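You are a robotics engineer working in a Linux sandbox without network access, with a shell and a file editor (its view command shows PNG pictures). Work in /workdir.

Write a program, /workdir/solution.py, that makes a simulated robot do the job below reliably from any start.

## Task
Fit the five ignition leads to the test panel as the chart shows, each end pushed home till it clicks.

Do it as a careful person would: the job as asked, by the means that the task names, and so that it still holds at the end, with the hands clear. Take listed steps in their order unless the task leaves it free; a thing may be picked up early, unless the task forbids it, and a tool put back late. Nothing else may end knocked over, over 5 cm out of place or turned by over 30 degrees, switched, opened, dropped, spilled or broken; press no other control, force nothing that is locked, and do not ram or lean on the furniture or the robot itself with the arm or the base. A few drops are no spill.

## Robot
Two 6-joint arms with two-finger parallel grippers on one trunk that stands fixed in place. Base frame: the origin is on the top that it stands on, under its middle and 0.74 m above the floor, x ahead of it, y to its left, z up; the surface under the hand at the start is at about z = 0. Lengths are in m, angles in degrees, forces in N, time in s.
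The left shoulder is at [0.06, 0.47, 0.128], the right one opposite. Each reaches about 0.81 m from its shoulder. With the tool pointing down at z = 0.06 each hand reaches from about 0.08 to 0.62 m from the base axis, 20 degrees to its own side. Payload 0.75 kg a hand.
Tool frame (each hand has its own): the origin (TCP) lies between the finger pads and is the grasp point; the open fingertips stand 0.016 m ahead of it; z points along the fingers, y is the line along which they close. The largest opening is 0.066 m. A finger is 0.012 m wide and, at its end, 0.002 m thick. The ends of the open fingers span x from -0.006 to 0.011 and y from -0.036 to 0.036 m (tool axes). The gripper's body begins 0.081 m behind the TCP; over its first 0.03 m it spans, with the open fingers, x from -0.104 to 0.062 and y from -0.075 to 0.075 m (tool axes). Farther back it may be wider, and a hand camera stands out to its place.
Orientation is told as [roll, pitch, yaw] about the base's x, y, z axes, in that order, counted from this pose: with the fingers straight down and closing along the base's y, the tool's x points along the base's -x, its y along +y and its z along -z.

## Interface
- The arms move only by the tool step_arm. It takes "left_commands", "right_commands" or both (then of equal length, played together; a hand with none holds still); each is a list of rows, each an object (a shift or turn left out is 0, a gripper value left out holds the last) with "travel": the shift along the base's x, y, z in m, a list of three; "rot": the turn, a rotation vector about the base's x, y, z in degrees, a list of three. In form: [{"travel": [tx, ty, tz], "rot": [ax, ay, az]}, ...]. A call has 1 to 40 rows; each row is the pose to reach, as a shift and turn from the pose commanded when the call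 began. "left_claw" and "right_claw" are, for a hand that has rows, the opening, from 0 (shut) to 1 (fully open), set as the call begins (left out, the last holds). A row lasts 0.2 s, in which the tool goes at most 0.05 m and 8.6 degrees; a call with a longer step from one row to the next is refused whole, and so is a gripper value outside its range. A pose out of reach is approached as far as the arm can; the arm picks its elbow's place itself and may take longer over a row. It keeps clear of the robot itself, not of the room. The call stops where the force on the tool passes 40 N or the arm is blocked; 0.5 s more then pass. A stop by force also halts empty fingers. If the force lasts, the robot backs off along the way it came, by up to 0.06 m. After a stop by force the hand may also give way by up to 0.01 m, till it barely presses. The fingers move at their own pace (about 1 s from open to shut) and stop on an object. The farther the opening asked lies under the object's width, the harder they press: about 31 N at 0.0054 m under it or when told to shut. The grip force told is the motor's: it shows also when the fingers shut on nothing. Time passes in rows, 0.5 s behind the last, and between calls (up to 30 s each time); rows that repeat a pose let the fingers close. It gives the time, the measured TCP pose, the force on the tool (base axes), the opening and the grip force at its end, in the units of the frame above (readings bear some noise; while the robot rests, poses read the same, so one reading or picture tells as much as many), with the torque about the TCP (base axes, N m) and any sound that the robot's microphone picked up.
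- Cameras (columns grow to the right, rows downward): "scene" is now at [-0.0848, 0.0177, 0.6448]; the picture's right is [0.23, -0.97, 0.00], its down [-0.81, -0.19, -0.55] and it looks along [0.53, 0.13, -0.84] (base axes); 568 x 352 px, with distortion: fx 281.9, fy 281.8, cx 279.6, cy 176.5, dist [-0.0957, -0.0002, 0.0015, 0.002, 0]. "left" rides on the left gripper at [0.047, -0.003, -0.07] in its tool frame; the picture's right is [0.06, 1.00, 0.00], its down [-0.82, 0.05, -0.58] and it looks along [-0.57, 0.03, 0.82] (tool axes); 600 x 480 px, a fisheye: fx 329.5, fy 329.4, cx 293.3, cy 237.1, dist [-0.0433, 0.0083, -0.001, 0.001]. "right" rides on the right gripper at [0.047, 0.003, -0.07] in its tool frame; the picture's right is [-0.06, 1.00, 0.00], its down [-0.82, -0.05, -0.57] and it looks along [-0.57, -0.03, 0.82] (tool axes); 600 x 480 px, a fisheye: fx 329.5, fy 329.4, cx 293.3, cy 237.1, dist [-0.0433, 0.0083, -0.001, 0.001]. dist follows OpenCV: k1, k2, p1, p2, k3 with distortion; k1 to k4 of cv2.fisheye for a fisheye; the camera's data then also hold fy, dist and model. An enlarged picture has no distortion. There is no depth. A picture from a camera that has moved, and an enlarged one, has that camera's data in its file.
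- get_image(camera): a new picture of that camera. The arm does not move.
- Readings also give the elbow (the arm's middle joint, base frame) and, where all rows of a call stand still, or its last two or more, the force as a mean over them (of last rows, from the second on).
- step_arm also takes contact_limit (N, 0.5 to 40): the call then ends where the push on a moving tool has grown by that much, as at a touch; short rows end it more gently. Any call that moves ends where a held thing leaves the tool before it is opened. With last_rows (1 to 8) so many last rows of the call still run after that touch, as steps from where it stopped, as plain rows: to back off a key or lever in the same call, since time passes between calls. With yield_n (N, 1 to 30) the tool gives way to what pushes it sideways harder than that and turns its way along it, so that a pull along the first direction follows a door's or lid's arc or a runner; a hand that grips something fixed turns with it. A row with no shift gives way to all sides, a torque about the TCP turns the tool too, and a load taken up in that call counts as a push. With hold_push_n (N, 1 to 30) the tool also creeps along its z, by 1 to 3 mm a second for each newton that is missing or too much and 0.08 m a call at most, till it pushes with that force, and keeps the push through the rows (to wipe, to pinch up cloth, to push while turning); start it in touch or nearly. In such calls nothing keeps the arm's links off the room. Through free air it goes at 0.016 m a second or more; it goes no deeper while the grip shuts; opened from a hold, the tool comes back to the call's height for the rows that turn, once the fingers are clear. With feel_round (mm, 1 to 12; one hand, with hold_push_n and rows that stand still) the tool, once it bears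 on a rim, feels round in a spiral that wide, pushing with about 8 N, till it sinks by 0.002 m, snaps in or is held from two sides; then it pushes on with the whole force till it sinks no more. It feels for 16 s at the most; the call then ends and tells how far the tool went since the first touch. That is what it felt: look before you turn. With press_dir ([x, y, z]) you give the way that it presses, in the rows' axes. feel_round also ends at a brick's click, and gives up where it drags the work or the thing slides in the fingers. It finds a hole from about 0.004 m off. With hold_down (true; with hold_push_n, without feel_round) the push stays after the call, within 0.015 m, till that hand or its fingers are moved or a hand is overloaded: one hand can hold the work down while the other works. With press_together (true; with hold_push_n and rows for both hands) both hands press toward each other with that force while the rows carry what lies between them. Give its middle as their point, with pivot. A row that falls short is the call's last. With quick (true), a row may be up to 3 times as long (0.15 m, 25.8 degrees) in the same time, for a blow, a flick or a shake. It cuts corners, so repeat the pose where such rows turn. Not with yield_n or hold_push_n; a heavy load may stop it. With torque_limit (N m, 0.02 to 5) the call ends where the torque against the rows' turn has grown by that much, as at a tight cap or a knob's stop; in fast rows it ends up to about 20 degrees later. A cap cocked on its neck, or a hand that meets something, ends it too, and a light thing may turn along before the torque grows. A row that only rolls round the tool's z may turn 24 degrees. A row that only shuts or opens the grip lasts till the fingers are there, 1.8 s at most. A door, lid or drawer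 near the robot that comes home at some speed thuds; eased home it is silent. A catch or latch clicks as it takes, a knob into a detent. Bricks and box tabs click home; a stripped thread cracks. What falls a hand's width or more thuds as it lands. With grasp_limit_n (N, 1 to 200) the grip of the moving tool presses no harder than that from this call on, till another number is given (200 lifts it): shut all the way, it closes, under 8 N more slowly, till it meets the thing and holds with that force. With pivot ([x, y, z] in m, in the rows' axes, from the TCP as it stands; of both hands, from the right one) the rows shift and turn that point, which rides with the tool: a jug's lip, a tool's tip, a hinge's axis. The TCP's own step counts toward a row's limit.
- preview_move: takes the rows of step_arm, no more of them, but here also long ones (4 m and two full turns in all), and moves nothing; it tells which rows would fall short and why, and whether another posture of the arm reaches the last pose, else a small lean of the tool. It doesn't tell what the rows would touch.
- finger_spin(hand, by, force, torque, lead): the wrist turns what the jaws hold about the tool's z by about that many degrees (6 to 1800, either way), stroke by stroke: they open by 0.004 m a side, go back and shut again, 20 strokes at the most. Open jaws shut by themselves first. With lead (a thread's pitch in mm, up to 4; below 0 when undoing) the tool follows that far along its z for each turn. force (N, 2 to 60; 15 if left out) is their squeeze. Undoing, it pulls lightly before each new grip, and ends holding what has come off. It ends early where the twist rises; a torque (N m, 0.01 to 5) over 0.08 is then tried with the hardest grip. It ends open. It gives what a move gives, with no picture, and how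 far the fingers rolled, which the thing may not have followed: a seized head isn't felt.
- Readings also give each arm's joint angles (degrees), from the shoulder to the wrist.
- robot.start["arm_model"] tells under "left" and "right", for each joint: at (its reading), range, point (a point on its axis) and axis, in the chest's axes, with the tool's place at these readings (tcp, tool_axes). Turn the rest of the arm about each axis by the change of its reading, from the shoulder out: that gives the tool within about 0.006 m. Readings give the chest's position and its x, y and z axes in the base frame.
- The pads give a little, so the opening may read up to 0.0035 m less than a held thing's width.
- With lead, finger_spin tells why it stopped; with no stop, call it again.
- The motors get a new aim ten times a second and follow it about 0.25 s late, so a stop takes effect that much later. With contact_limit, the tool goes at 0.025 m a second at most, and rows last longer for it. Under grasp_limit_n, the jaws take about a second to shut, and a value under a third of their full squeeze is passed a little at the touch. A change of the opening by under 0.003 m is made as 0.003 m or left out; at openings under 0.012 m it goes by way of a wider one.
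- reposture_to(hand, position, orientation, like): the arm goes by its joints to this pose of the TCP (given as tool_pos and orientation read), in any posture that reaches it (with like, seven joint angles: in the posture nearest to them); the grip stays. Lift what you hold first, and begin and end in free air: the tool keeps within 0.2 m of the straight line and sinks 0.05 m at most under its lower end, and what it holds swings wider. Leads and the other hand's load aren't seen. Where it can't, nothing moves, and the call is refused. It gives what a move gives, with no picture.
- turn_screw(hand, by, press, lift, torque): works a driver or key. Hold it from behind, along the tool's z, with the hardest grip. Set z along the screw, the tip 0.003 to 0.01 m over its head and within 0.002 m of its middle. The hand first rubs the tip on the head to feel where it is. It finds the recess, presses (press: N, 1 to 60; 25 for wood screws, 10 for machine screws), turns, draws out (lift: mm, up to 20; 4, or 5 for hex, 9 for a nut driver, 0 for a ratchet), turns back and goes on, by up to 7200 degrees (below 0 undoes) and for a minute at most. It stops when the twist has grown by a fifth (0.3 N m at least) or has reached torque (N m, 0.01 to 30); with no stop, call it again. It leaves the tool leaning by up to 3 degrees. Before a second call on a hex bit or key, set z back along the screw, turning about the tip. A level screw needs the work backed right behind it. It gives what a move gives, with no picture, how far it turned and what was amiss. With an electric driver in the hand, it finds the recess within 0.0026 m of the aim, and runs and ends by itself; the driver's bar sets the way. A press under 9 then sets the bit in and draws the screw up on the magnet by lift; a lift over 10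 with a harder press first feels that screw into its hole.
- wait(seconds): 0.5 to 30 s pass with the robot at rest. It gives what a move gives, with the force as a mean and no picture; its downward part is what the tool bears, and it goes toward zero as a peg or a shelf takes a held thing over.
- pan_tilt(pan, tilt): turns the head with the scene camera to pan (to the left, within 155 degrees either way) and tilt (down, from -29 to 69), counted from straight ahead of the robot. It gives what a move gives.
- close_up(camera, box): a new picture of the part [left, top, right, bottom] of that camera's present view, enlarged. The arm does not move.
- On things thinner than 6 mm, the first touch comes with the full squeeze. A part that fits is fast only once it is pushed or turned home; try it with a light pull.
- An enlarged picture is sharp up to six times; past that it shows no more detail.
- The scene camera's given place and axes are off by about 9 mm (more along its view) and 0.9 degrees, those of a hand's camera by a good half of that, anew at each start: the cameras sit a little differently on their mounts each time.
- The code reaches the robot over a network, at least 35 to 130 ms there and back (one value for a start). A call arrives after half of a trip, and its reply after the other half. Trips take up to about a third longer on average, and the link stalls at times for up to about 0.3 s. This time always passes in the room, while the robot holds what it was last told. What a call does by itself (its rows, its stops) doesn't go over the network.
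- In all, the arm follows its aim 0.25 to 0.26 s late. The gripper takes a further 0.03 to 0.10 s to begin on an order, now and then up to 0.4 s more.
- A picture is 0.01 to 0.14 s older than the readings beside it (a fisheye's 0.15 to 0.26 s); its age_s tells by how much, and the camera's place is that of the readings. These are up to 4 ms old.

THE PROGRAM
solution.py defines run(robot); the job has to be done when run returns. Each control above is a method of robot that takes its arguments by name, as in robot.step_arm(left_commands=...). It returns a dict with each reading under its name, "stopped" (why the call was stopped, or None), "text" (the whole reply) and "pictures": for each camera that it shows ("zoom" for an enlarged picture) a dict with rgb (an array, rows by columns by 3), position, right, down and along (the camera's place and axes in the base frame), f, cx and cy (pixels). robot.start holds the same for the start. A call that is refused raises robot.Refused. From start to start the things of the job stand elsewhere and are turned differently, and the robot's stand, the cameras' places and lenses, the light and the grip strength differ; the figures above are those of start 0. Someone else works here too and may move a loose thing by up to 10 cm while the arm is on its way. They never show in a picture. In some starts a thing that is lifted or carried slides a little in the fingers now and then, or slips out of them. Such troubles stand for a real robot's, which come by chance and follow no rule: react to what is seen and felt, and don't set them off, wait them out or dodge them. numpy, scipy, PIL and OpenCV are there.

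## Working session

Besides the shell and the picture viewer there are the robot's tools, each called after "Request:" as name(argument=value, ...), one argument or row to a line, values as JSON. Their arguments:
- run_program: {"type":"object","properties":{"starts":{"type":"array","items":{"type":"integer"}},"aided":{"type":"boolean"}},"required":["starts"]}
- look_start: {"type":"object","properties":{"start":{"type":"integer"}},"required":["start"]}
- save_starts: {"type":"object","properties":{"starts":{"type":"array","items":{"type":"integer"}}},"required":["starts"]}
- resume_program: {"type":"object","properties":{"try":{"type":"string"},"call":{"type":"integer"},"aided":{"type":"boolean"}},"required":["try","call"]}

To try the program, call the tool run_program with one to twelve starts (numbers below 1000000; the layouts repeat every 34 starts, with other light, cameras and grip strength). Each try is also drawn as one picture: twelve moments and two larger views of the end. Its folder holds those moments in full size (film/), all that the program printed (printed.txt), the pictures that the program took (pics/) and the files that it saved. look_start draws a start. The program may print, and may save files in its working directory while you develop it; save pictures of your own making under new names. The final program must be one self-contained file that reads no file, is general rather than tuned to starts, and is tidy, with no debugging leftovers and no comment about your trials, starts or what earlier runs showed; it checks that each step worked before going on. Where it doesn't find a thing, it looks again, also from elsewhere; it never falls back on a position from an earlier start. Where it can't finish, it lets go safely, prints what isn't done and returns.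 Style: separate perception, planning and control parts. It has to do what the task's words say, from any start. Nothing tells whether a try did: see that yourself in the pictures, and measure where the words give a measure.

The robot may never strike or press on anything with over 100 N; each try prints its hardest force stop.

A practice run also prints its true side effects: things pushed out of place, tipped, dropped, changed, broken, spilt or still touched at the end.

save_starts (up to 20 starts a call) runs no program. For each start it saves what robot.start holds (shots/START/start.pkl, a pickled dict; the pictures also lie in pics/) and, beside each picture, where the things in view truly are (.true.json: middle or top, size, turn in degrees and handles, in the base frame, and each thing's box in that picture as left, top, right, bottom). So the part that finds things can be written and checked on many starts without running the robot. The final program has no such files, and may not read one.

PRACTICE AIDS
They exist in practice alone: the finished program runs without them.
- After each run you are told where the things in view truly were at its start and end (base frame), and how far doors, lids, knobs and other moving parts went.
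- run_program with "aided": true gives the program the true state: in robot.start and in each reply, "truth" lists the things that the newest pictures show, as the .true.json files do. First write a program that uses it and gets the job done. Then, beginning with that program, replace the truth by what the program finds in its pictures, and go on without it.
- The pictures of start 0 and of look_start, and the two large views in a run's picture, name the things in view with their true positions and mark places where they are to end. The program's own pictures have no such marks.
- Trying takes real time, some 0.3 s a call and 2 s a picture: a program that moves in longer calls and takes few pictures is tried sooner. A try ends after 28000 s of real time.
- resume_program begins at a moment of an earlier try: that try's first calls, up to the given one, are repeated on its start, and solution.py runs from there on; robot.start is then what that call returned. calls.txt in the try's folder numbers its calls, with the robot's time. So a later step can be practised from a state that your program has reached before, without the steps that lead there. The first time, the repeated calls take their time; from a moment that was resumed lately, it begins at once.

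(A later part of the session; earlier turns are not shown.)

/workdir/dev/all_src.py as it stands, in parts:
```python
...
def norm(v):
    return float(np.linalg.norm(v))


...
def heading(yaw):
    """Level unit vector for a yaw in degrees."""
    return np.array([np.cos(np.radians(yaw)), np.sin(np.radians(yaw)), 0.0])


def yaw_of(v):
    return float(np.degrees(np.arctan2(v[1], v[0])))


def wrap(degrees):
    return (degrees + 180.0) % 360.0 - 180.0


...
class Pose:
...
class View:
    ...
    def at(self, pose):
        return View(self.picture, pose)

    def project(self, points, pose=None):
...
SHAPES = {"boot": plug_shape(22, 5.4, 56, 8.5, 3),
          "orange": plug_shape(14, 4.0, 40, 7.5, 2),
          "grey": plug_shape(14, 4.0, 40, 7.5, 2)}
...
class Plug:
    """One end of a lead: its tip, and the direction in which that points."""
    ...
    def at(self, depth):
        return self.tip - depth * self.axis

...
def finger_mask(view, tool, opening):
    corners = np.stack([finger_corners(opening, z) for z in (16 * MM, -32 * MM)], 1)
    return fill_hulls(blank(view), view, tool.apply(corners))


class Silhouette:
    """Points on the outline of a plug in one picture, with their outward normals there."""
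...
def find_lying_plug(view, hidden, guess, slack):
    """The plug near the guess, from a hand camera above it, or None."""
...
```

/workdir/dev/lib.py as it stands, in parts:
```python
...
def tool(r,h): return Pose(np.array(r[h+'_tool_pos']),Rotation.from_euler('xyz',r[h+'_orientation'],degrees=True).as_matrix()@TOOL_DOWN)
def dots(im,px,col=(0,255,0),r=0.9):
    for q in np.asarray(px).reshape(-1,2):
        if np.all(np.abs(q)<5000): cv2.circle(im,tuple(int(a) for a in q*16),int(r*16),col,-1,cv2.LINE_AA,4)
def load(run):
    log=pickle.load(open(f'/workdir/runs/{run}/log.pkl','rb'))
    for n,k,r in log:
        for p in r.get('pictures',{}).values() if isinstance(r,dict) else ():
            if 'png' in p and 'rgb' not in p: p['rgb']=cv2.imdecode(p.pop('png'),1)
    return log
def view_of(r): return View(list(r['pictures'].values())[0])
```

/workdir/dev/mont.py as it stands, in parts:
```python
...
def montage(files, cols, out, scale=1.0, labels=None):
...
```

```bash
cd /workdir && cat src/d_leads.py
```

```text
# ======================================================================================
# Perception: plugs and cables
# ======================================================================================

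CABLE_OF = {"boot": "orange", "orange": "orange", "grey": "grey"}
NOSE_OF = {"boot": "boot", "orange": "brass", "grey": "brass"}


def ramp(x, low, high):
    return np.clip((x - low) / (high - low), 0, 1)


def bench_colour(pixels):
    """The commonest colour among the lighter of these pixels."""
    pixels = pixels.reshape(-1, 3)[::7]
    light = pixels.sum(1)
    return np.median(pixels[light > 0.55 * np.percentile(light, 80)], 0)


def materials(rgb, bench):
    """Soft masks of what the leads are made of, by colour relative to the bench."""
    r, g, b = np.moveaxis(np.log((rgb + 4) / (bench + 4)).astype(np.float32), -1, 0)
    red, yellow, light = r - g, g - b, (r + g + b) / 3
    warm, paint = ramp(red + yellow, 0.3, 0.7), ramp(-red, 0.17, 0.25)
    return {"orange": warm * ramp(red, 0.22, 0.4),
            "brass": ramp(yellow, 0.18, 0.36) * ramp(yellow - 2 * red, -0.08, 0.08),
            "boot": ramp(-light, 0.55, 0.9) * (1 - warm) * (1 - paint),
            "grey": ramp(-red - yellow, 0.11, 0.23) * (1 - paint) * ramp(light, -0.9, -0.65)}


def fill_hulls(mask, view, solids):
    """Paint the picture of each solid, given by its corners, into the mask."""
    for corners in solids:
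        pixels = np.clip(view.project(np.reshape(corners, (-1, 3))), -8000, 8000)
        cv2.fillConvexPoly(mask, cv2.convexHull(np.round(pixels * 16).astype(np.int32)), 1, shift=4)
    return mask


def blank(view):
    return np.zeros(view.size[::-1], np.uint8)


def finger_mask(view, tool, opening):
    corners = np.stack([finger_corners(opening, z) for z in (16 * MM, -32 * MM)], 1)
    return fill_hulls(blank(view), view, tool.apply(corners))


class Silhouette:
    """Points on the outline of a plug in one picture, with their outward normals there."""

    def __init__(self, view, plug, hidden):
        depths, radii = plug.shape.profile.T
        eye = view.pose.p - plug.tip
        eye_depth = -eye @ plug.axis
        toward = eye + eye_depth * plug.axis
        distance = norm(toward)
        toward = toward / distance

        def surface(depth, radius, angle):
            depth, radius, angle = (a[:, None] for a in np.broadcast_arrays(depth, radius, angle))
            return plug.at(depth) + radius * (np.cos(angle) * toward + np.sin(angle) * np.cross(plug.axis, toward))

        circle = np.linspace(-np.pi, np.pi, 40, endpoint=False)
        rings = [surface(depth, radius, circle) for depth, radius in zip(depths, radii)]
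        self.mask = fill_hulls(blank(view), view, zip(rings, rings[1:]))
        points, tangents, places = [], [], []
        for k in range(len(depths) - 2):
            points.append(rings[k])
            tangents.append(unit(np.cross(plug.axis, rings[k] - plug.at(depths[k]))))
            places.append(np.full(len(circle), depths[k]))
            length = depths[k + 1] - depths[k]
            slope = (radii[k + 1] - radii[k]) / max(length, 1e-9)
            graze = (radii[k] - slope * (depths[k] - eye_depth)) / distance
            if length > 1.5 * MM and abs(graze) < 1:
                along = np.arange(0.5 * MM, length, MM)
                for angle in (np.arccos(graze), -np.arccos(graze)):
                    line = surface(depths[k] + along, radii[k] + slope * along, angle)
                    points.append(line)
                    tangents.append(np.tile(unit(line[-1] - line[0]), (len(line), 1)))
                    places.append(depths[k] + along)
        points, places = np.concatenate(points), np.concatenate(places)
        pixels, normals = normals_of(view, points, np.concatenate(tangents))
        ahead, behind = sample(self.mask.astype(np.float32), [pixels + 1.8 * normals, pixels - 1.8 * normals])
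        normals[ahead > behind] *= -1
        keep = (np.minimum(ahead, behind) < 0.15) & (np.maximum(ahead, behind) > 0.85) & view.shows(pixels, 4)
        keep &= ~sample(hidden, [pixels, pixels + 4 * normals]).any(0)
        self.points, self.normals, self.on_nose = points[keep], normals[keep], places[keep] < plug.shape.nose
        self.pivot = plug.middle

    def moved(self, shift, spin):
        return (self.points - self.pivot) @ turn(spin).T + self.pivot + shift


def search_plug(view, masks, hidden, plug, shifts, spins, bias=0.0):
    """The shifted and turned plug whose outline best encloses its own colour, and how well."""
    outline = Silhouette(view, plug, np.zeros_like(hidden))
    if len(outline.points) < 30:
        return plug, 0.0
    gap = 1.2 * MM * view.pixels_per_metre(plug.middle)
    body, nose = (blur(masks[name] * (1 - hidden), gap / 2) for name in (plug.kind, NOSE_OF[plug.kind]))
    sideways = unit(np.diff(view.project([plug.tip, plug.rear]), axis=0)[0])
    weights = 1 + 2 * np.abs(outline.normals @ sideways)
    scores = []
    for spin in spins:
        pixels = view.project(outline.moved(0.0, spin)[None] + shifts[:, None])
        inner, outer = pixels - gap * outline.normals, pixels + gap * outline.normals
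        contrast = np.where(outline.on_nose, sample(nose, inner) - sample(nose, outer),
                            sample(body, inner) - sample(body, outer))
        scores.append(contrast @ weights / weights.sum() - bias * np.linalg.norm(shifts, axis=1))
    i, j = np.unravel_index(np.argmax(scores), np.shape(scores))
    return plug.moved(shifts[j], spins[i]), scores[i][j]


def refine_plug(view, hidden, plug, doubts):
    """Fit the plug to the edges; doubts(plug) weighs in what else is known. Also gives the share that fits."""
    image = blur(view.rgb, 0.6)
    scale = view.pixels_per_metre(plug.middle) * MM
    share = 0.0
    for reach in (1.2, 0.8, 0.5, 0.3):
        reach = max(round(2 * reach * scale) / 2, 2)
        outline = Silhouette(view, plug, hidden)
        if len(outline.points) < 30:
            return plug, 0.0
        edges, strength = nearest_edges(image, view.project(outline.points), outline.normals, reach)

        def misses(x):
            return np.sum((view.project(outline.moved(x[:3], x[3:])) - edges) * outline.normals, 1)

        x = solve(lambda x: np.r_[robust(misses(x), reach / 4) * np.minimum(strength / 15, 1),
                                  doubts(plug.moved(x[:3], x[3:])), x[3:] @ plug.axis * 100], np.zeros(6))
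        share = float(np.mean((np.abs(misses(x)) < 0.8) & (strength > 5)))
        plug = plug.moved(x[:3], x[3:])
    return plug, share


def grid(*spans):
    """All sums of steps along some directions; each span is (direction, half width, step)."""
    lines = [np.arange(-round(half / step), round(half / step) + 1)[:, None] * step * direction
             for direction, half, step in spans]
    return np.array([sum(steps) for steps in itertools.product(*lines)])


def view_materials(view, hidden):
    rgb = blur(view.rgb, 0.8)
    return materials(rgb, bench_colour(rgb[hidden == 0]))


def find_lying_plug(view, hidden, guess, slack):
    """The plug near the guess, from a hand camera above it, or None."""
    masks = view_materials(view, hidden)
    across = unit(np.cross(Z_AXIS, guess.axis))
    plug, _ = search_plug(view, masks, hidden, guess, grid((guess.axis, slack, 2 * MM), (across, slack, 2 * MM)),
                          grid((Z_AXIS, 0.3, 0.1)), bias=0.12 / slack)
    sight = unit(plug.middle - view.pose.p)
    plug, score = search_plug(view, masks, hidden, plug,
                              grid((plug.axis, 2 * MM, MM), (across, MM, MM), (sight, 12 * MM, 3 * MM)),
                              grid((Z_AXIS, 0.05, 0.05), (across, 0.12, 0.12)))
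    plug, share = refine_plug(view, hidden, plug, lambda p: [p.axis[2] / 0.05])
    return plug if score > 0.3 and share > 0.55 else None


def find_held_plug(view, hidden, guess):
    """The plug between the fingers, all in the tool frame, or None."""
    masks = view_materials(view, hidden)
    plug, _ = search_plug(view, masks, hidden, guess, grid((X_AXIS, 12 * MM, 1.5 * MM), (Z_AXIS, 9 * MM, 1.5 * MM)),
                          grid((Y_AXIS, 0.36, 0.09)), bias=3)
    plug, score = search_plug(view, masks, hidden, plug,
                              grid((X_AXIS, 1.5 * MM, 0.75 * MM), (Y_AXIS, 0.5 * MM, 0.5 * MM), (Z_AXIS, 3 * MM, MM)),
                              grid((Y_AXIS, 0.09, 0.045), (np.cross(plug.axis, Y_AXIS), 0.03, 0.03)))
    plug, share = refine_plug(view, hidden, plug, lambda p: [p.middle[1] / (0.3 * MM), p.axis[1] / 0.01])
    return plug if score > 0.25 and share > 0.6 else None


class BenchMap:
    """The bench from above at the height of the plugs, with a soft mask for each material."""

    LEVEL, CELL = 7 * MM, MM
    LOW, HIGH = np.array([-0.06, -0.62]), np.array([0.68, 0.68])

    def __init__(self, views, solids):
        x, y = np.meshgrid(*(np.arange(a, b, self.CELL) for a, b in zip(self.LOW, self.HIGH)), indexing="ij")
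        places = np.stack([x, y, 0 * x + self.LEVEL], -1).astype(np.float32)
        self.seen = np.zeros(x.shape, bool)
        self.masks = {name: np.zeros(x.shape, np.float32) for name in ("orange", "brass", "boot", "grey")}
        for view in views:
            pixels = view.project(places)
            fresh = view.shows(pixels) & ~self.seen & (sample(fill_hulls(blank(view), view, solids), pixels) == 0)
            if fresh.sum() < 1000:
                continue
            rgb = sample(blur(view.rgb, 0.6), pixels)[fresh]
            for name, mask in materials(rgb, bench_colour(rgb)).items():
                self.masks[name][fresh] = mask
            self.seen |= fresh
        self.masks["unseen"] = 1 - self.seen.astype(np.float32)
        taken = sum(self.masks[name] for name in ("orange", "boot", "grey")) > 0.6
        taken = cv2.morphologyEx(taken.astype(np.uint8), cv2.MORPH_OPEN, np.ones((3, 3), np.uint8))
        self.masks["room"] = cv2.distanceTransform(1 - taken, cv2.DIST_L2, 3) * self.CELL

    def cells(self, points):
        return ((np.asarray(points)[..., :2] - self.LOW) / self.CELL)[..., ::-1]

    def at(self, name, points):
        """A mask's values under an array of points."""
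        cells = self.cells(points)
        count = cells.size // 2
        rows = np.resize(cells, (count // 1024 + 1, 1024, 2))
        return sample(self.masks[name], rows).ravel()[:count].reshape(cells.shape[:-1])

    def plug_scores(self, kind, middles, yaws):
        """How much a plug of this kind at each middle and yaw looks like what the map shows."""
        s = SHAPES[kind]
        along = np.c_[np.cos(yaws), np.sin(yaws)]
        across = along[:, ::-1] * [-1, 1]

        def share(name, first, last, *sides):
            back = np.linspace(first, last, 4) - (s.nose + s.shoulder) / 2
            offsets = np.stack([side * across - d * along for d in back for side in sides], 1)
            return self.at(name, middles[:, None, None] + offsets[None]).mean(-1)

        nose_name, wide = NOSE_OF[kind], s.radius + 5 * MM
        body = share(kind, s.nose + 4 * MM, s.shoulder - 2 * MM, -5 * MM, 0, 5 * MM)
        nose = share(nose_name, 2 * MM, s.nose - 5 * MM, 0)
        tail = np.minimum(share(kind, s.shoulder, s.length - 2 * MM, 0),
                          share(CABLE_OF[kind], s.length + 3 * MM, s.length + 12 * MM, 0) + 0.3)
        flanks = share(kind, s.nose + 2 * MM, s.shoulder - 2 * MM, -wide, wide)
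        waist = share(kind, s.shoulder + 7 * MM, s.length + 8 * MM, -8 * MM, 8 * MM)
        beyond = (share(nose_name, -9 * MM, -4 * MM, 0) + share(kind, 0, 6 * MM, -wide + 3 * MM, wide - 3 * MM)) / 2
        return body * (0.25 + 0.4 * nose + 0.35 * tail) - 0.25 * flanks - 0.2 * waist - 0.3 * beyond

    def plugs(self):
        found = []
        for kind in SHAPES:
            thick = cv2.erode((self.masks[kind] > 0.4).astype(np.uint8), np.ones((7, 7), np.uint8))
            middles = np.argwhere(thick[::2, ::2]) * 2 * self.CELL + self.LOW
            coarse = np.radians(np.arange(0, 360, 10))
            if not len(middles):
                continue
            middles = middles[::len(middles) // 4000 + 1]
            scores = self.plug_scores(kind, middles, coarse)
            while scores.max() > 0.45:
                i, j = np.unravel_index(scores.argmax(), scores.shape)
                near = middles[i] + grid((X_AXIS[:2], 2 * MM, MM), (Y_AXIS[:2], 2 * MM, MM))
                yaws = coarse[j] + np.radians(np.arange(-10, 11, 2))
                fine = self.plug_scores(kind, near, yaws)
                weights = np.exp((fine - fine.max()) / 0.02)
                middle = np.r_[weights.sum(1) @ near / weights.sum(), SHAPES[kind].radius]
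                axis = heading(np.degrees(weights.sum(0) @ yaws / weights.sum()))
                plug = Plug(kind, middle + axis * (SHAPES[kind].nose + SHAPES[kind].shoulder) / 2, axis)
                if fine.max() > 0.55:
                    found.append((fine.max(), plug))
                offset = middles - middle[:2]
                scores[(np.abs(offset @ axis[:2]) < 30 * MM) & (np.abs(offset @ [-axis[1], axis[0]]) < 10 * MM)] = 0
        return [plug for _, plug in sorted(found, key=lambda pair: -pair[0])]

    def follow(self, plug, length):
        """Likely courses of the cable that leaves a plug: per step their ends, directions, costs and parents."""
        step, bends = 5 * MM, np.radians([0, -7, 7, -15, 15, -27, 27])
        places, yaws, costs = plug.rear[None, :2], np.radians([yaw_of(-plug.axis)]), np.zeros(1)
        levels = [(places, yaws, costs, np.zeros(1, int))]
        while len(levels) * step < length:
            parents = np.repeat(np.arange(len(yaws)), len(bends))
            bend = np.tile(bends, len(yaws))
            yaws = yaws[parents] + bend
            along = np.c_[np.cos(yaws), np.sin(yaws)]
            places = places[parents] + step * along
            side = 1.5 * MM * along[:, ::-1] * [-1, 1]
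            probes = np.stack([places + side, places - side, places - along * step / 2])
            cover = sum(self.at(name, probes) for name in {"boot", "grey", "orange", "unseen"})
            support = np.maximum(self.at(CABLE_OF[plug.kind], probes), 0.75 * np.minimum(cover, 1))
            costs = costs[parents] + (1 - support.mean(0)) + 1.5 * bend ** 2
            order = np.argsort(costs)
            keys = np.c_[np.round(places / (2.5 * MM)), np.round(yaws / 0.2)][order] @ [1e7, 1e3, 1]
            keep = order[np.sort(np.unique(keys, return_index=True)[1])[:900]]
            places, yaws, costs = places[keep], yaws[keep], costs[keep]
            levels.append((places, yaws, costs, parents[keep]))
        return levels

    @staticmethod
    def course(levels, level, index):
        points = []
        for places, _, _, parents in levels[level::-1]:
            points.append(places[index])
            index = parents[index]
        return np.array(points[::-1])

    def leads(self, plugs):
        """Pair plugs by the cables between them, surest first."""
        half = round(CABLE_LENGTH / 2 / (5 * MM))
        traces = [self.follow(plug, CABLE_LENGTH / 2 + 45 * MM) for plug in plugs]
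        options = []
        for (i, a), (j, b) in itertools.combinations(enumerate(plugs), 2):
            if {a.kind, b.kind} not in ({"boot", "orange"}, {"grey"}) or norm(a.rear - b.rear) > CABLE_LENGTH:
                continue
            places, yaws, costs, _ = traces[i][half]
            best = None
            for level in range(half - 12, half + 8):
                others, other_yaws, other_costs, _ = traces[j][level]
                total = (costs[:, None] + other_costs + (cdist(places, others) / (4 * MM)) ** 2
                         + 6 * (1 + np.cos(yaws[:, None] - other_yaws)) + ((level - half) / 5) ** 2)
                m, n = np.unravel_index(total.argmin(), total.shape)
                if best is None or total[m, n] < best[0]:
                    best = total[m, n], m, level, n
            cost, m, level, n = best
            cable = np.r_[self.course(traces[i], half, m), self.course(traces[j], level, n)[-2::-1]]
            options.append(Lead((a, b), cable, cost))
        leads = []
        for lead in sorted(options, key=lambda lead: lead.cost):
            if lead.cost < 22 and not any(end is taken for end in lead.ends for other in leads for taken in other.ends):
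                leads.append(lead)
        return leads


@dataclass(frozen=True, eq=False)
class Lead:
    ends: tuple
    cable: np.ndarray
    cost: float
```

```bash
cd /workdir && cat dev/lib.py dev/logproxy.py dev/e7.py dev/t3.py dev/mont.py
```

```text
import sys,pickle,glob,os,json
sys.path.insert(0,'/workdir/dev')
exec(compile(''.join(open(f).read() for f in sorted(glob.glob('/workdir/src/[a-y]_*.py'))),'/workdir/dev/all_src.py','exec'))
open('/workdir/dev/all_src.py','w').write(''.join(open(f).read() for f in sorted(glob.glob('/workdir/src/[a-y]_*.py'))))
from mont import montage
np.set_printoptions(precision=2,suppress=True,linewidth=200)
def tool(r,h): return Pose(np.array(r[h+'_tool_pos']),Rotation.from_euler('xyz',r[h+'_orientation'],degrees=True).as_matrix()@TOOL_DOWN)
def dots(im,px,col=(0,255,0),r=0.9):
    for q in np.asarray(px).reshape(-1,2):
        if np.all(np.abs(q)<5000): cv2.circle(im,tuple(int(a) for a in q*16),int(r*16),col,-1,cv2.LINE_AA,4)
def load(run):
    log=pickle.load(open(f'/workdir/runs/{run}/log.pkl','rb'))
    for n,k,r in log:
        for p in r.get('pictures',{}).values() if isinstance(r,dict) else ():
            if 'png' in p and 'rgb' not in p: p['rgb']=cv2.imdecode(p.pop('png'),1)
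    return log
def view_of(r): return View(list(r['pictures'].values())[0])


import pickle as _pickle, traceback as _tb
class _Proxy:
    def __init__(s,robot):
        s._r=robot; s.Refused=robot.Refused; s.start=robot.start; s.log=[('start',{},s._pack(robot.start))]
    def _pack(s,r):
        r=dict(r); r['pictures']={c:{**{k:v for k,v in p.items() if k!='rgb'},'png':cv2.imencode('.jpg',p['rgb'],[cv2.IMWRITE_JPEG_QUALITY,98,cv2.IMWRITE_JPEG_SAMPLING_FACTOR,cv2.IMWRITE_JPEG_SAMPLING_FACTOR_444])[1]} for c,p in r.get('pictures',{}).items()}
        return r
    def __getattr__(s,name):
        def f(**k):
            r=getattr(s._r,name)(**k); s.log.append((name,k,s._pack(r))); return r
        return f
_run=run
_P=None
def run(robot):
    global _P
    _P=_Proxy(robot)
    try: _run(_P)
    except Exception:
        print(_tb.format_exc()[-1500:])
    finally: _pickle.dump(_P.log,open('log.pkl','wb'))
def eul(R): return list(Rotation.from_matrix(R@TOOL_DOWN.T).as_euler('xyz',degrees=True))
def box(v,pts,pad=0):
    u=v.project(np.array(pts)); lo=np.maximum(u.min(0)-pad,0); hi=np.minimum(u.max(0)+pad,v.size)
    return [int(a) for a in (*lo,*hi)]
def run(robot):
    for h,s in(('left',1),('right',-1)): robot.reposture_to(hand=h,position=[0.24,0.48*s,0.33],orientation=[0,0,0])
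    robot.pan_tilt(pan=0,tilt=60)
    v=View(robot.get_image(camera='scene')['pictures']['scene'])
    panel=guess_panel(v)
    robot.close_up(camera='scene',box=box(v,panel.apply(list(SOCKETS.values())),10))
    for s in(1,-1):
        robot.close_up(camera='scene',box=box(v,[(x,s*y,0) for x,y in((0.0,0),(0.66,0),(0.66,0.64),(0.16,0.58))]))
import sys; sys.path.insert(0,'/workdir/dev')
from lib import *
import time
def draw_map(M,plugs,leads):
    im=np.clip(np.stack([M.masks['grey']+0.3*M.masks['unseen'],0.5*M.masks['orange']+M.masks['brass']+0.5*M.masks['boot'],M.masks['orange']+0.5*M.masks['boot']],-1)*160,0,255).astype(np.uint8)
    for k,l in enumerate(leads): cv2.polylines(im,[(M.cells(l.cable)*16).astype(np.int32)],False,[(255,255,0),(0,255,0),(255,0,255),(255,255,255),(0,255,255)][k%5],1,cv2.LINE_AA,4)
    for p in plugs: cv2.arrowedLine(im,tuple(M.cells(p.rear).astype(int)),tuple(M.cells(p.tip).astype(int)),(255,255,255),1,cv2.LINE_AA)
    return np.ascontiguousarray(im[::-1,::-1])
def boxes(panel): return [panel.apply(list(itertools.product(*b))) for b in PANEL_BOXES[:5]]
if __name__=='__main__':
  ims=[]
  for run in sorted(glob.glob('/workdir/runs/010*')+glob.glob('/workdir/runs/008*')):
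    run=os.path.basename(run); log=load(run); P=[r for n,k,r in log[1:] if r.get('pictures')]
    v,z,L,R=[view_of(r) for r in P[:4]]; panel=guess_panel(v)
    o=sight_sockets(z,panel,list(SOCKETS),0.03,(0.01,0.02)); rel=z.pose@o[0].inverse()
    t=time.time(); M=BenchMap([L,R],boxes(rel)); t1=time.time(); plugs=[p for p in M.plugs() if BENCH_SIDES[0]<panel.local(p.tip)[1]<BENCH_SIDES[1]]; t2=time.time(); leads=M.leads(plugs); t3=time.time()
    T=[t for t in log[0][2]['truth'] if t['name'].endswith(('plug','boot'))]
    C=np.array([t['centre'] for t in T]); idx={id(p):np.linalg.norm(C-p.middle,axis=1).argmin() for p in plugs}
    print(run,len(plugs),[(idx[id(l.ends[0])]//2==idx[id(l.ends[1])]//2,round(l.cost,1),len(l.cable)*5) for l in leads],'%.1f %.1f %.1f'%(t1-t,t2-t1,t3-t2))
    im=draw_map(M,plugs,leads)[30:730,60:1200]; cv2.putText(im,run,(5,20),0,0.7,(255,255,255))
    if len(plugs)!=10 or len(leads)!=5: ims.append(im)
  montage(ims[:9],3,'view/m1.png',0.58)
import sys, cv2, numpy as np
def montage(files, cols, out, scale=1.0, labels=None):
    ims=[cv2.imread(f) if isinstance(f,str) else f for f in files]
    h=max(i.shape[0] for i in ims); w=max(i.shape[1] for i in ims)
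    rows=(len(ims)+cols-1)//cols
    M=np.zeros((rows*h,cols*w,3),np.uint8)
    for k,i in enumerate(ims):
        i=i.copy()
        if labels: cv2.putText(i,str(labels[k]),(5,20),0,0.6,(0,0,255),2)
        M[k//cols*h:k//cols*h+i.shape[0],k%cols*w:k%cols*w+i.shape[1]]=i
    if scale!=1: M=cv2.resize(M,None,fx=scale,fy=scale,interpolation=cv2.INTER_AREA if scale<1 else cv2.INTER_CUBIC)
    cv2.imwrite(out,M)
if __name__=='__main__':
    montage(sys.argv[4:],int(sys.argv[2]),sys.argv[1],float(sys.argv[3]),[f.split('/')[-1][:-4] for f in sys.argv[4:]])
```

View /workdir/start0/pics/000_scene.png

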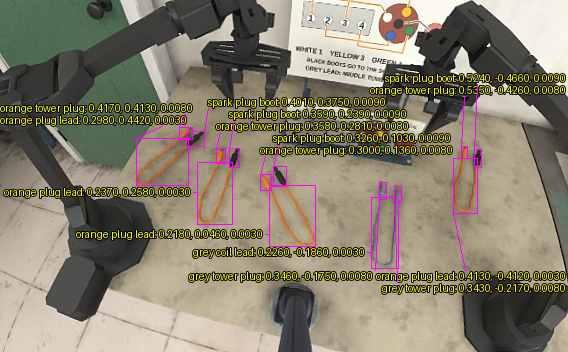

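```bash
cd /workdir && cat dev/e5.py dev/e3.py dev/k3.py dev/k4.py; ls runs/008_start2 runs/008_start2/pics runs/006_start0/pics; cat runs/008_start2/calls.txt | cut -c1-150 | head -60
```

```text
def ori(o): return Rotation.from_euler('xyz',o,degrees=True).as_matrix()@TOOL_DOWN
class Bot:
    def __init__(s,robot):
        s.r=robot; s.last=robot.start; s.cmd={h:s.pose(h) for h in('left','right')}
    def call(s,name,**k):
        r=getattr(s.r,name)(**k)
        if 'left_tool_pos' in r: s.last=r
        return r
    def pose(s,h): return Pose(np.array(s.last[h+'_tool_pos']),ori(s.last[h+'_orientation']))
    def goto(s,claw=None,hold=1,**T):
        D={h:s.cmd[h].to(t) for h,t in T.items()}
        n=int(max(1,*[np.ceil(max(norm(d[:3])/0.04,np.degrees(norm(d[3:]))/7)) for d in D.values()]))
        k={}
        for h,d in D.items():
            k[h+'_commands']=[{'travel':list(d[:3]*min(i+1,n)/n),'rot':list(np.degrees(d[3:])*min(i+1,n)/n)} for i in range(n+hold)]
            if claw is not None: k[h+'_claw']=claw
            s.cmd[h]=T[h]
        r=s.call('step_arm',**k)
        if r['stopped']:
            print('STOP',r['stopped']); s.cmd={h:s.pose(h) for h in s.cmd}
        return r
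def box(v,pts,pad=0):
    u=v.project(np.array(pts)); lo=np.maximum(u.min(0)-pad,0); hi=np.minimum(u.max(0)+pad,v.size)
    return [int(a) for a in (*lo,*hi)]
def run(robot):
    b=Bot(robot); SG={'left':1,'right':-1}
    park={h:Pose(np.array([0.28,0.45*s,0.29]),tool_axes(0,0)) for h,s in SG.items()}
    b.goto(claw=0.5,**park)
    b.call('pan_tilt',pan=0,tilt=58)
    v=View(b.call('get_image',camera='scene')['pictures']['scene'])
    panel=guess_panel(v)
    z=View(b.call('close_up',camera='scene',box=box(v,panel.apply(list(SOCKETS.values())),10))['pictures']['zoom'])
    o=sight_sockets(z,panel,list(SOCKETS),0.025,(0.01,0.05))
    rel=z.pose@o[0].inverse(); mid=rel.apply(SOCKETS['middle']); panel=Pose(np.r_[mid[:2],0],np.eye(3))
    for s in(1,-1):
        r=b.call('close_up',camera='scene',box=box(v,[(x,s*y,0) for x,y in((0.08,0),(0.64,0),(0.64,0.64),(0.16,0.56))]))
    truth=[t for t in r['truth'] if 'size' in t]
    allt={tuple(t['centre']):t for t in robot.start['truth']+truth if t['name'].endswith(('plug','boot'))}
    for h,sg in SG.items():
        b.call('close_up',camera=h,box=[170,100,430,360])
        tgt=panel.apply(SOCKETS['3' if h=='left' else 'middle'])
        for dx,dy,dz,yaw,pit,roll in[(-.09,.0,.10,0,25,10),(-.07,.0,.05,0,25,10),(-.07,.06,.05,0,25,0),(-.07,.0,.05,0,25,10),(-.07,-.04,.05,0,25,20),(-.07,0,.05,0,25,10),(-.1,.12,.03,-30,40,0),(-.12,.15,.12,-40,15,0),(-.15,-.02,.03,10,45,0)]:
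            b.goto(**{h:Pose(tgt+[dx,sg*dy,dz],tool_axes(sg*yaw,pit,-sg*roll))})
            b.call('close_up',camera=h,box=[100,30,500,330])
        b.goto(**{h:Pose(np.array([0.25,0.15*sg,0.2]),tool_axes(0,20))})
        T=[t for t in allt.values() if t['centre'][1]*sg>0 and abs(t['centre'][1]-panel.p[1]-0.07)>0.3 or t['centre'][1]*sg>0 and t['centre'][0]<panel.p[0]-0.05]
        for t in T[:4]:
            yaw=wrap(2*(t['yaw']+90))/2
            p=np.array(t['centre'])-heading(yaw)*0.008; p[2]=0.06
            b.goto(**{h:Pose(p+[0,0,0.05],tool_axes(yaw,20))},hold=0); b.goto(**{h:Pose(p,tool_axes(yaw,20))})
            b.call('close_up',camera=h,box=[160,10,440,290])
            b.goto(**{h:Pose(p+[0,0,0.07],tool_axes(yaw,20))},hold=0)
        b.goto(**{h:park[h]})
def tr(b,name,near):
    T=[t for t in b.truth if t['name']==name]
    return min(T,key=lambda t:np.linalg.norm(np.array(t['centre'])-near))
def show(b,h,tag):
    r=b.last; print(tag,r[h+'_tool_pos'],r[h+'_orientation'],'F',r[h+'_wrist_force'],'open',r[h+'_opening'],r[h+'_finger_force'],'cmd',b.cmd[h][0].round(4),[ (k,v) for k,v in r.items() if 'sound' in k or 'micro' in k])
def servo(b,h,p,R,n=2,**k):
    for i in range(n):
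        q,Q=b.pose(h)
        b.step(h,p-q,rv(R@Q.T),**k)
def run(robot):
    b=Bot(robot); b.truth=robot.start['truth']; T0=b.truth
    b.goto('right',[0.28,-0.42,0.25],toolR(0,0))
    b.call('pan_tilt',pan=15,tilt=52)
    h='left'
    for name,near,pit in(('orange tower plug',[0.358,0.281,0],25),('spark plug boot',[0.326,0.103,0],25)):
        b.truth=T0
        t=tr(b,name,near); c=np.array(t['centre']); yaw=t['yaw']+90
        R=toolR(yaw,pit); u=np.array([np.cos(np.radians(yaw)),np.sin(np.radians(yaw)),0])
        g=c-u*0.008; g[2]=0.019
        b.goto(h,g+[0,0,0.05],R,claw=0.55); servo(b,h,g+[0,0,0.03],R,2); show(b,h,'hover')
        b.call('get_image',camera=h); b.call('close_up',camera=h,box=[170,40,430,300])
        r=b.step(h,[0,0,-0.045],v=0.005,contact_limit=4); print(r['text'][:200]); show(b,h,'touch')
        b.cmd[h]=b.pose(h)
        b.call('close_up',camera=h,box=[170,80,430,340])
        r=b.step(h,[0,0,0],claw=0); show(b,h,'shut')
        b.call('close_up',camera=h,box=[170,80,430,340])
        r=b.step(h,[0,0,0.07],v=0.02); show(b,h,'lift')
        b.call('close_up',camera=h,box=[170,80,430,340]); print(tr(b,name,b.pose(h)[0]))
        b.call('get_image',camera='scene')
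        b.goto(h,[0.36,0.2,0.3],toolR(0,pit),v=0.02); b.call('get_image',camera='scene'); print(tr(b,name,b.pose(h)[0])); show(b,h,'up')
        b.goto(h,[0.36,0.2,0.46],toolR(0,pit+20),v=0.02); b.call('get_image',camera='scene'); print(tr(b,name,b.pose(h)[0])); show(b,h,'up')
        b.call('close_up',camera=h,box=[170,80,430,340]); 
        b.goto(h,[0.36,0.1,0.3],toolR(0,pit),v=0.02); b.call('get_image',camera='scene')
        tgt=np.array([0.4343,-0.0934,0.0898]) if name[0]=='o' else np.array([0.4371,0.045,0.0628])
        p=tgt+[-0.05,0,0.0115]
        b.goto(h,p-[0.03,0,0],toolR(0,pit),v=0.02); servo(b,h,p,toolR(0,pit),3); show(b,h,'front')
        b.call('get_image',camera='scene'); b.call('get_image',camera=h); b.call('close_up',camera=h,box=[170,80,430,340]); print(tr(b,name,b.pose(h)[0]))
        b.call('close_up',camera='scene',box=[270,110,410,200])
        b.goto(h,[0.25,0.0,0.03] if name[0]=='o' else [0.3,0.2,0.03],toolR(0,pit),v=0.02); b.step(h,[0,0,0],claw=0.55); b.step(h,[0,0,0.15])
        b.call('get_image',camera='scene')
        if name[0]=='o': T0=b.truth
    b.save()
import sys; sys.path.insert(0,'/workdir/dev')
from lib import *
D=pickle.load(open('dev/k1.pkl','rb'))
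# second pass: per arm constant correction from the best sighting, then re-sight all
OUT={}
for st,d in D.items():
    log=load(f'008_start{st}'); panel=Pose(d['panel'],np.eye(3))
    corr={}
    for h in('left','right'):
        rows=[r for r in d['rows'] if r['h']==h]; r=max(rows,key=lambda r:len(r['names']))
        m=Pose(*d['mount'][h]); Tt=panel@Pose(*r['cam'])@m.inverse(); T=Pose(*r['T'])
        corr[h]=(Tt.p-T.p,T.R.T@Tt.R)
    if st==29: corr['right']=(corr['right'][0]*0+[4,24,0],corr['right'][1])
    last=None; rows=[]; ims=[]; hist=[]
    for n,k,r in log:
        if 'left_tool_pos' in r: prev=last; last=r
        if n=='close_up' and k['camera']!='scene' and k['box'][0]==100:
            h=k['camera']; V=view_of(r); T=tool(last,h); m=Pose(*d['mount'][h])
            V=V.at(Pose(T.p+corr[h][0],T.R@corr[h][1])@m)
            o=sight_sockets(V,panel,list(SOCKETS),0.014,(0.006,0.02))
            im=V.rgb[:,:,::-1].copy(); ims.append(im)
            if o is None: print('none'); continue
            dots(im,V.project(o[1].points,o[0])); s=o[1]
            rows.append(dict(h=h,T=(T.p,T.R),q=np.radians(last[h+'_joint angles'])[JOINTS],qp=np.radians(prev[h+'_joint angles'])[JOINTS],cam=(o[0].p,o[0].R),names=s.names,points=s.points,edges=s.edges,normals=s.normals,f=V.f,c=V.centre))
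    d['rows']=rows; montage(ims,6,f'view/k{st}.png',0.5)
pickle.dump(D,open('dev/k3.pkl','wb'))
import sys; sys.path.insert(0,'/workdir/dev')
from lib import *
D=pickle.load(open('dev/k3.pkl','rb'))
def proj(r,cam,P):
    q=cam.local(P); return q[:,:2]/q[:,2:]*r['f']+r['c']
def fit(d,mode):
    K={h:Kinematics(d['start'],h) for h in('left','right')}
    rows=d['rows']; n=len(rows)
    J=[K[r['h']].jacobian(r['q'])[1] for r in rows]
    NP=24
    def pred(x,i):
        r=rows[i]; a=x[3+NP*(r['h']=='right'):][:NP]
        dq=a[:6]+a[6:12]*np.sign(r['q']-r['qp']); T=Pose(*r['T'])
        e=J[i]@dq; T=T.moved(e[:3],e[3:])@Pose(a[12:15],turn(a[15:18]))
        return Pose(np.r_[d['panel'][:2]+x[:2],0],turn([0,0,x[2]])).inverse()@T@Pose(*d['mount'][r['h']]).moved(a[18:21],a[21:24])
    sd={'j':(0.03,1e-6,1e-6,1e-6),'jb':(0.03,0.01,1e-6,1e-6),'t':(1e-6,1e-6,0.01,0.05),'jt':(0.03,1e-6,0.003,0.02),'jbt':(0.03,0.01,0.003,0.02)}[mode]
    sp=np.r_[0.03,0.03,0.003,np.tile(np.r_[[sd[0]]*6,[sd[1]]*6,[sd[2]]*3,[sd[3]]*3,[0.0005]*3,[0.003]*3],2)]
    # information matrix per sighting
    W=[]
    for r in rows:
        c=Pose(*r['cam']); f=lambda z:np.sum((proj(r,c.moved(z[:3],z[3:]),r['points'])-r['edges'])*r['normals'],1)
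        Jf=np.array([(f(np.eye(6)[k]*1e-5)-f(np.zeros(6)))/1e-5 for k in range(6)]).T/1.0
        H=Jf.T@Jf; z0=-np.linalg.solve(H+np.diag(1/np.array([.01]*3+[.05]*3)**2),Jf.T@f(np.zeros(6)))
        C=np.linalg.inv(H+np.eye(6)*1e-2)+np.diag([0.0004**2]*3+[0.003**2]*3)
        W.append((c.moved(z0[:3],z0[3:]),np.linalg.cholesky(np.linalg.inv(C)).T))
    def res(x): return np.concatenate([robust(W[i][1]@W[i][0].to(pred(x*sp,i)),3)*3 for i in range(n)]+[x])
    s=least_squares(res,np.zeros(len(sp))); x=s.x*sp
    errs=[]
    for i,r in enumerate(rows):
        c=Pose(*r['cam']); P=r['points'].mean(0); errs.append(np.r_[(pred(x,i).apply(c.local(P))-P)*1000,np.degrees(c.to(pred(x,i))[3:])])
    return x,s.cost,np.array(errs)
for st,d in D.items():
    for mode in('t','j','jt','jb','jbt'):
        x,c,e=fit(d,mode)
        print(st,mode,'cost %.0f'%c,'panel',x[:2]*1000,np.degrees(x[2]).round(2),'med err',np.median(abs(e),0))
        if mode in('j','jbt'):
            for k in(0,1): a=x[3+24*k:][:24]; print('      off',np.degrees(a[:6]),'bl',np.degrees(a[6:12]),'t',a[12:15]*1000,np.degrees(a[15:18]))
runs/006_start0/pics:
000_left.json
000_left.png
000_right.json
000_right.png
000_scene.json
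000_scene.png
007_left.json
007_left.png
008_zoom.json
008_zoom.png
010_zoom.json
010_zoom.png
013_zoom.json
013_zoom.png
015_zoom.json
015_zoom.png
016_scene.json
016_scene.png
018_scene.json
018_scene.png
020_scene.json
020_scene.png
021_zoom.json
021_zoom.png
023_scene.json
023_scene.png
029_scene.json
029_scene.png
030_left.json
030_left.png
031_zoom.json
031_zoom.png
032_zoom.json
032_zoom.png
037_scene.json
037_scene.png
041_left.json
041_left.png
042_zoom.json
042_zoom.png
045_zoom.json
045_zoom.png
047_zoom.json
047_zoom.png
049_zoom.json
049_zoom.png
050_scene.json
050_scene.png
052_scene.json
052_scene.png
054_scene.json
054_scene.png
055_zoom.json
055_zoom.png
057_scene.json
057_scene.png
063_scene.json
063_scene.png
064_left.json
064_left.png
065_zoom.json
065_zoom.png
066_zoom.json
066_zoom.png
071_scene.json
071_scene.png

runs/008_start2:
calls.txt
film
film.png
log.pkl
pics
printed.txt
solution.py

runs/008_start2/pics:
000_left.json
000_left.png
000_right.json
000_right.png
000_scene.json
000_scene.png
003_scene.json
003_scene.png
004_zoom.json
004_zoom.png
005_zoom.json
005_zoom.png
006_zoom.json
006_zoom.png
007_zoom.json
007_zoom.png
009_zoom.json
009_zoom.png
011_zoom.json
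011_zoom.png
014_zoom.json
014_zoom.png
016_zoom.json
016_zoom.png
018_zoom.json
018_zoom.png
020_zoom.json
020_zoom.png
023_zoom.json
023_zoom.png
025_zoom.json
025_zoom.png
027_zoom.json
027_zoom.png
032_zoom.json
032_zoom.png
037_zoom.json
037_zoom.png
041_zoom.json
041_zoom.png
045_zoom.json
045_zoom.png
048_zoom.json
048_zoom.png
050_zoom.json
050_zoom.png
052_zoom.json
052_zoom.png
054_zoom.json
054_zoom.png
057_zoom.json
057_zoom.png
059_zoom.json
059_zoom.png
061_zoom.json
061_zoom.png
063_zoom.json
063_zoom.png
066_zoom.json
066_zoom.png
1 3.0 s step_arm
2 4.2 s pan_tilt
3 4.3 s get_image
4 4.4 s close_up
5 4.7 s close_up
6 4.8 s close_up
7 4.9 s close_up
8 7.7 s step_arm
9 7.8 s close_up
10 9.0 s step_arm
11 9.1 s close_up
12 10.3 s step_arm
13 10.3 s close_up
14 11.5 s step_arm
15 11.6 s close_up
16 12.8 s step_arm
17 12.9 s close_up
18 14.1 s step_arm
19 14.2 s close_up
20 16.0 s step_arm
21 16.1 s close_up
22 17.6 s step_arm
23 17.7 s close_up
24 20.4 s step_arm
25 20.4 s close_up
26 22.0 s step_arm
27 23.6 s step_arm
28 24.8 s step_arm
29 24.9 s close_up
30 25.9 s step_arm
31 27.9 s step_arm
32 29.0 s step_arm
33 29.1 s close_up
34 30.1 s step_arm
35 31.1 s step_arm
36 32.3 s step_arm
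37 32.4 s close_up
38 33.4 s step_arm
39 35.5 s step_arm
40 35.6 s close_up
41 38.6 s step_arm
42 38.7 s close_up
43 39.9 s step_arm
44 40.0 s close_up
45 41.2 s step_arm
46 41.3 s close_up
47 42.5 s step_arm
48 42.5 s close_up
49 43.7 s step_arm
50 43.8 s close_up
51 45.0 s step_arm
52 45.1 s close_up
53 46.9 s step_arm
54 47.0 s close_up
55 48.5 s step_arm
56 48.6 s close_up
57 51.2 s step_arm
58 51.3 s close_up
59 53.1 s step_arm
60 55.5 s step_arm
```

```bash
cd /workdir && cat > dev/t4.py <<'E'
import sys; sys.path.insert(0,'/workdir/dev')
from lib import *
import time
D=pickle.load(open('dev/k1.pkl','rb'))
ims=[]
for st,d in D.items():
    log=load(f'008_start{st}'); last=None
    T0=[t for t in log[0][2]['truth'] if t['name'].endswith(('plug','boot'))]
    for n,k,r in log:
        if 'left_tool_pos' in r: last=r
        if n=='close_up' and k['box'][0]==160 and k['camera']!='scene':
            h=k['camera']; T=tool(last,h); V=view_of(r).at(T@Pose(*d['mount'][h]))
            t=min(T0,key=lambda t:norm(np.array(t['centre'][:2])-T.p[:2]))
            kind='boot' if 'boot' in t['name'] else t['name'].split()[0]
            ax=heading(t['yaw']+90); s=SHAPES[kind]
            g=Plug(kind,np.r_[t['centre'][:2],s.radius]+ax*s.length/2,ax)
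            hid=finger_mask(V,T,last[h+'_opening'])
            t0=time.time(); p=find_lying_plug(V,hid,g,0.024); dt=time.time()-t0
            im=V.rgb[:,:,::-1].copy(); im[hid>0]//=2
            if p: 
                dots(im,V.project(Silhouette(V,p,hid).points)); print(st,h,kind,(p.tip-g.tip)*1000,'%.1f'%wrap(yaw_of(p.axis)-yaw_of(ax)),'%.2fs'%dt)
            else: print(st,h,kind,None); dots(im,V.project(Silhouette(V,g,hid).points),(0,0,255))
            ims.append(im)
print(ims[0].shape)
montage(ims[:40],8,'view/m1.png',0.4)
E
python dev/t4.py
```

```text
2 left boot [-4.83 -5.99  8.58] -4.1 0.26s
2 left orange [-1.62 -6.34  3.65] -3.7 0.15s
2 left boot [-1.43 -8.3   3.76] -3.8 0.17s
12 left orange [-1.32  4.33 -0.4 ] -0.2 0.15s
12 left boot [-0.91  4.67 -3.  ] 0.0 0.18s
12 left orange [-2.35  2.75 -0.27] -0.4 0.28s
12 right orange [-9.98  0.36 -0.29] 3.4 0.28s
12 right boot None
15 left orange [-6.09  0.66  0.62] 2.3 0.15s
15 left boot [-5.69  1.44 -0.11] 2.2 0.17s
15 left orange [-5.48  0.16 -0.22] 1.8 0.17s
15 left boot [-5.22  0.99 -1.31] 2.7 0.17s
15 right boot [0.45 5.51 2.63] 6.7 0.16s
26 left orange [-12.93   6.72  -5.94] 2.4 0.21s
26 left boot [-12.31   6.65  -7.85] 2.4 0.33s
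26 left orange [-4.04  5.    0.48] 2.0 0.28s
26 left boot [-3.44  6.12 -1.35] 1.9 0.33s
26 right orange [-2.7  -6.54 -1.33] -0.3 0.27s
26 right boot [-3.84 -5.93 -2.87] -0.2 0.32s
27 left orange [-2.84 -6.98  5.52] 0.2 0.36s
27 left boot None
27 left orange [-4.33 -1.87  0.04] -0.4 0.27s
27 left boot [-3.77 -2.05 -0.16] -0.4 0.21s
27 right orange [1.2  2.05 2.56] 3.1 0.15s
27 right boot [3.28 1.8  1.88] 3.2 0.22s
29 left orange [-6.11  0.03 -0.02] 1.5 0.19s
29 left boot [-6.39 -0.41 -2.54] 2.0 0.17s
29 left orange [-5.64 -1.54 -0.11] 1.6 0.15s
29 left boot [-5.1  -1.57 -0.57] 1.5 0.16s
29 right orange [-6.11 -3.86 -1.9 ] -3.8 0.16s
29 right boot [-5.75 -3.13 -1.82] -3.8 0.17s
(600, 600, 3)
```

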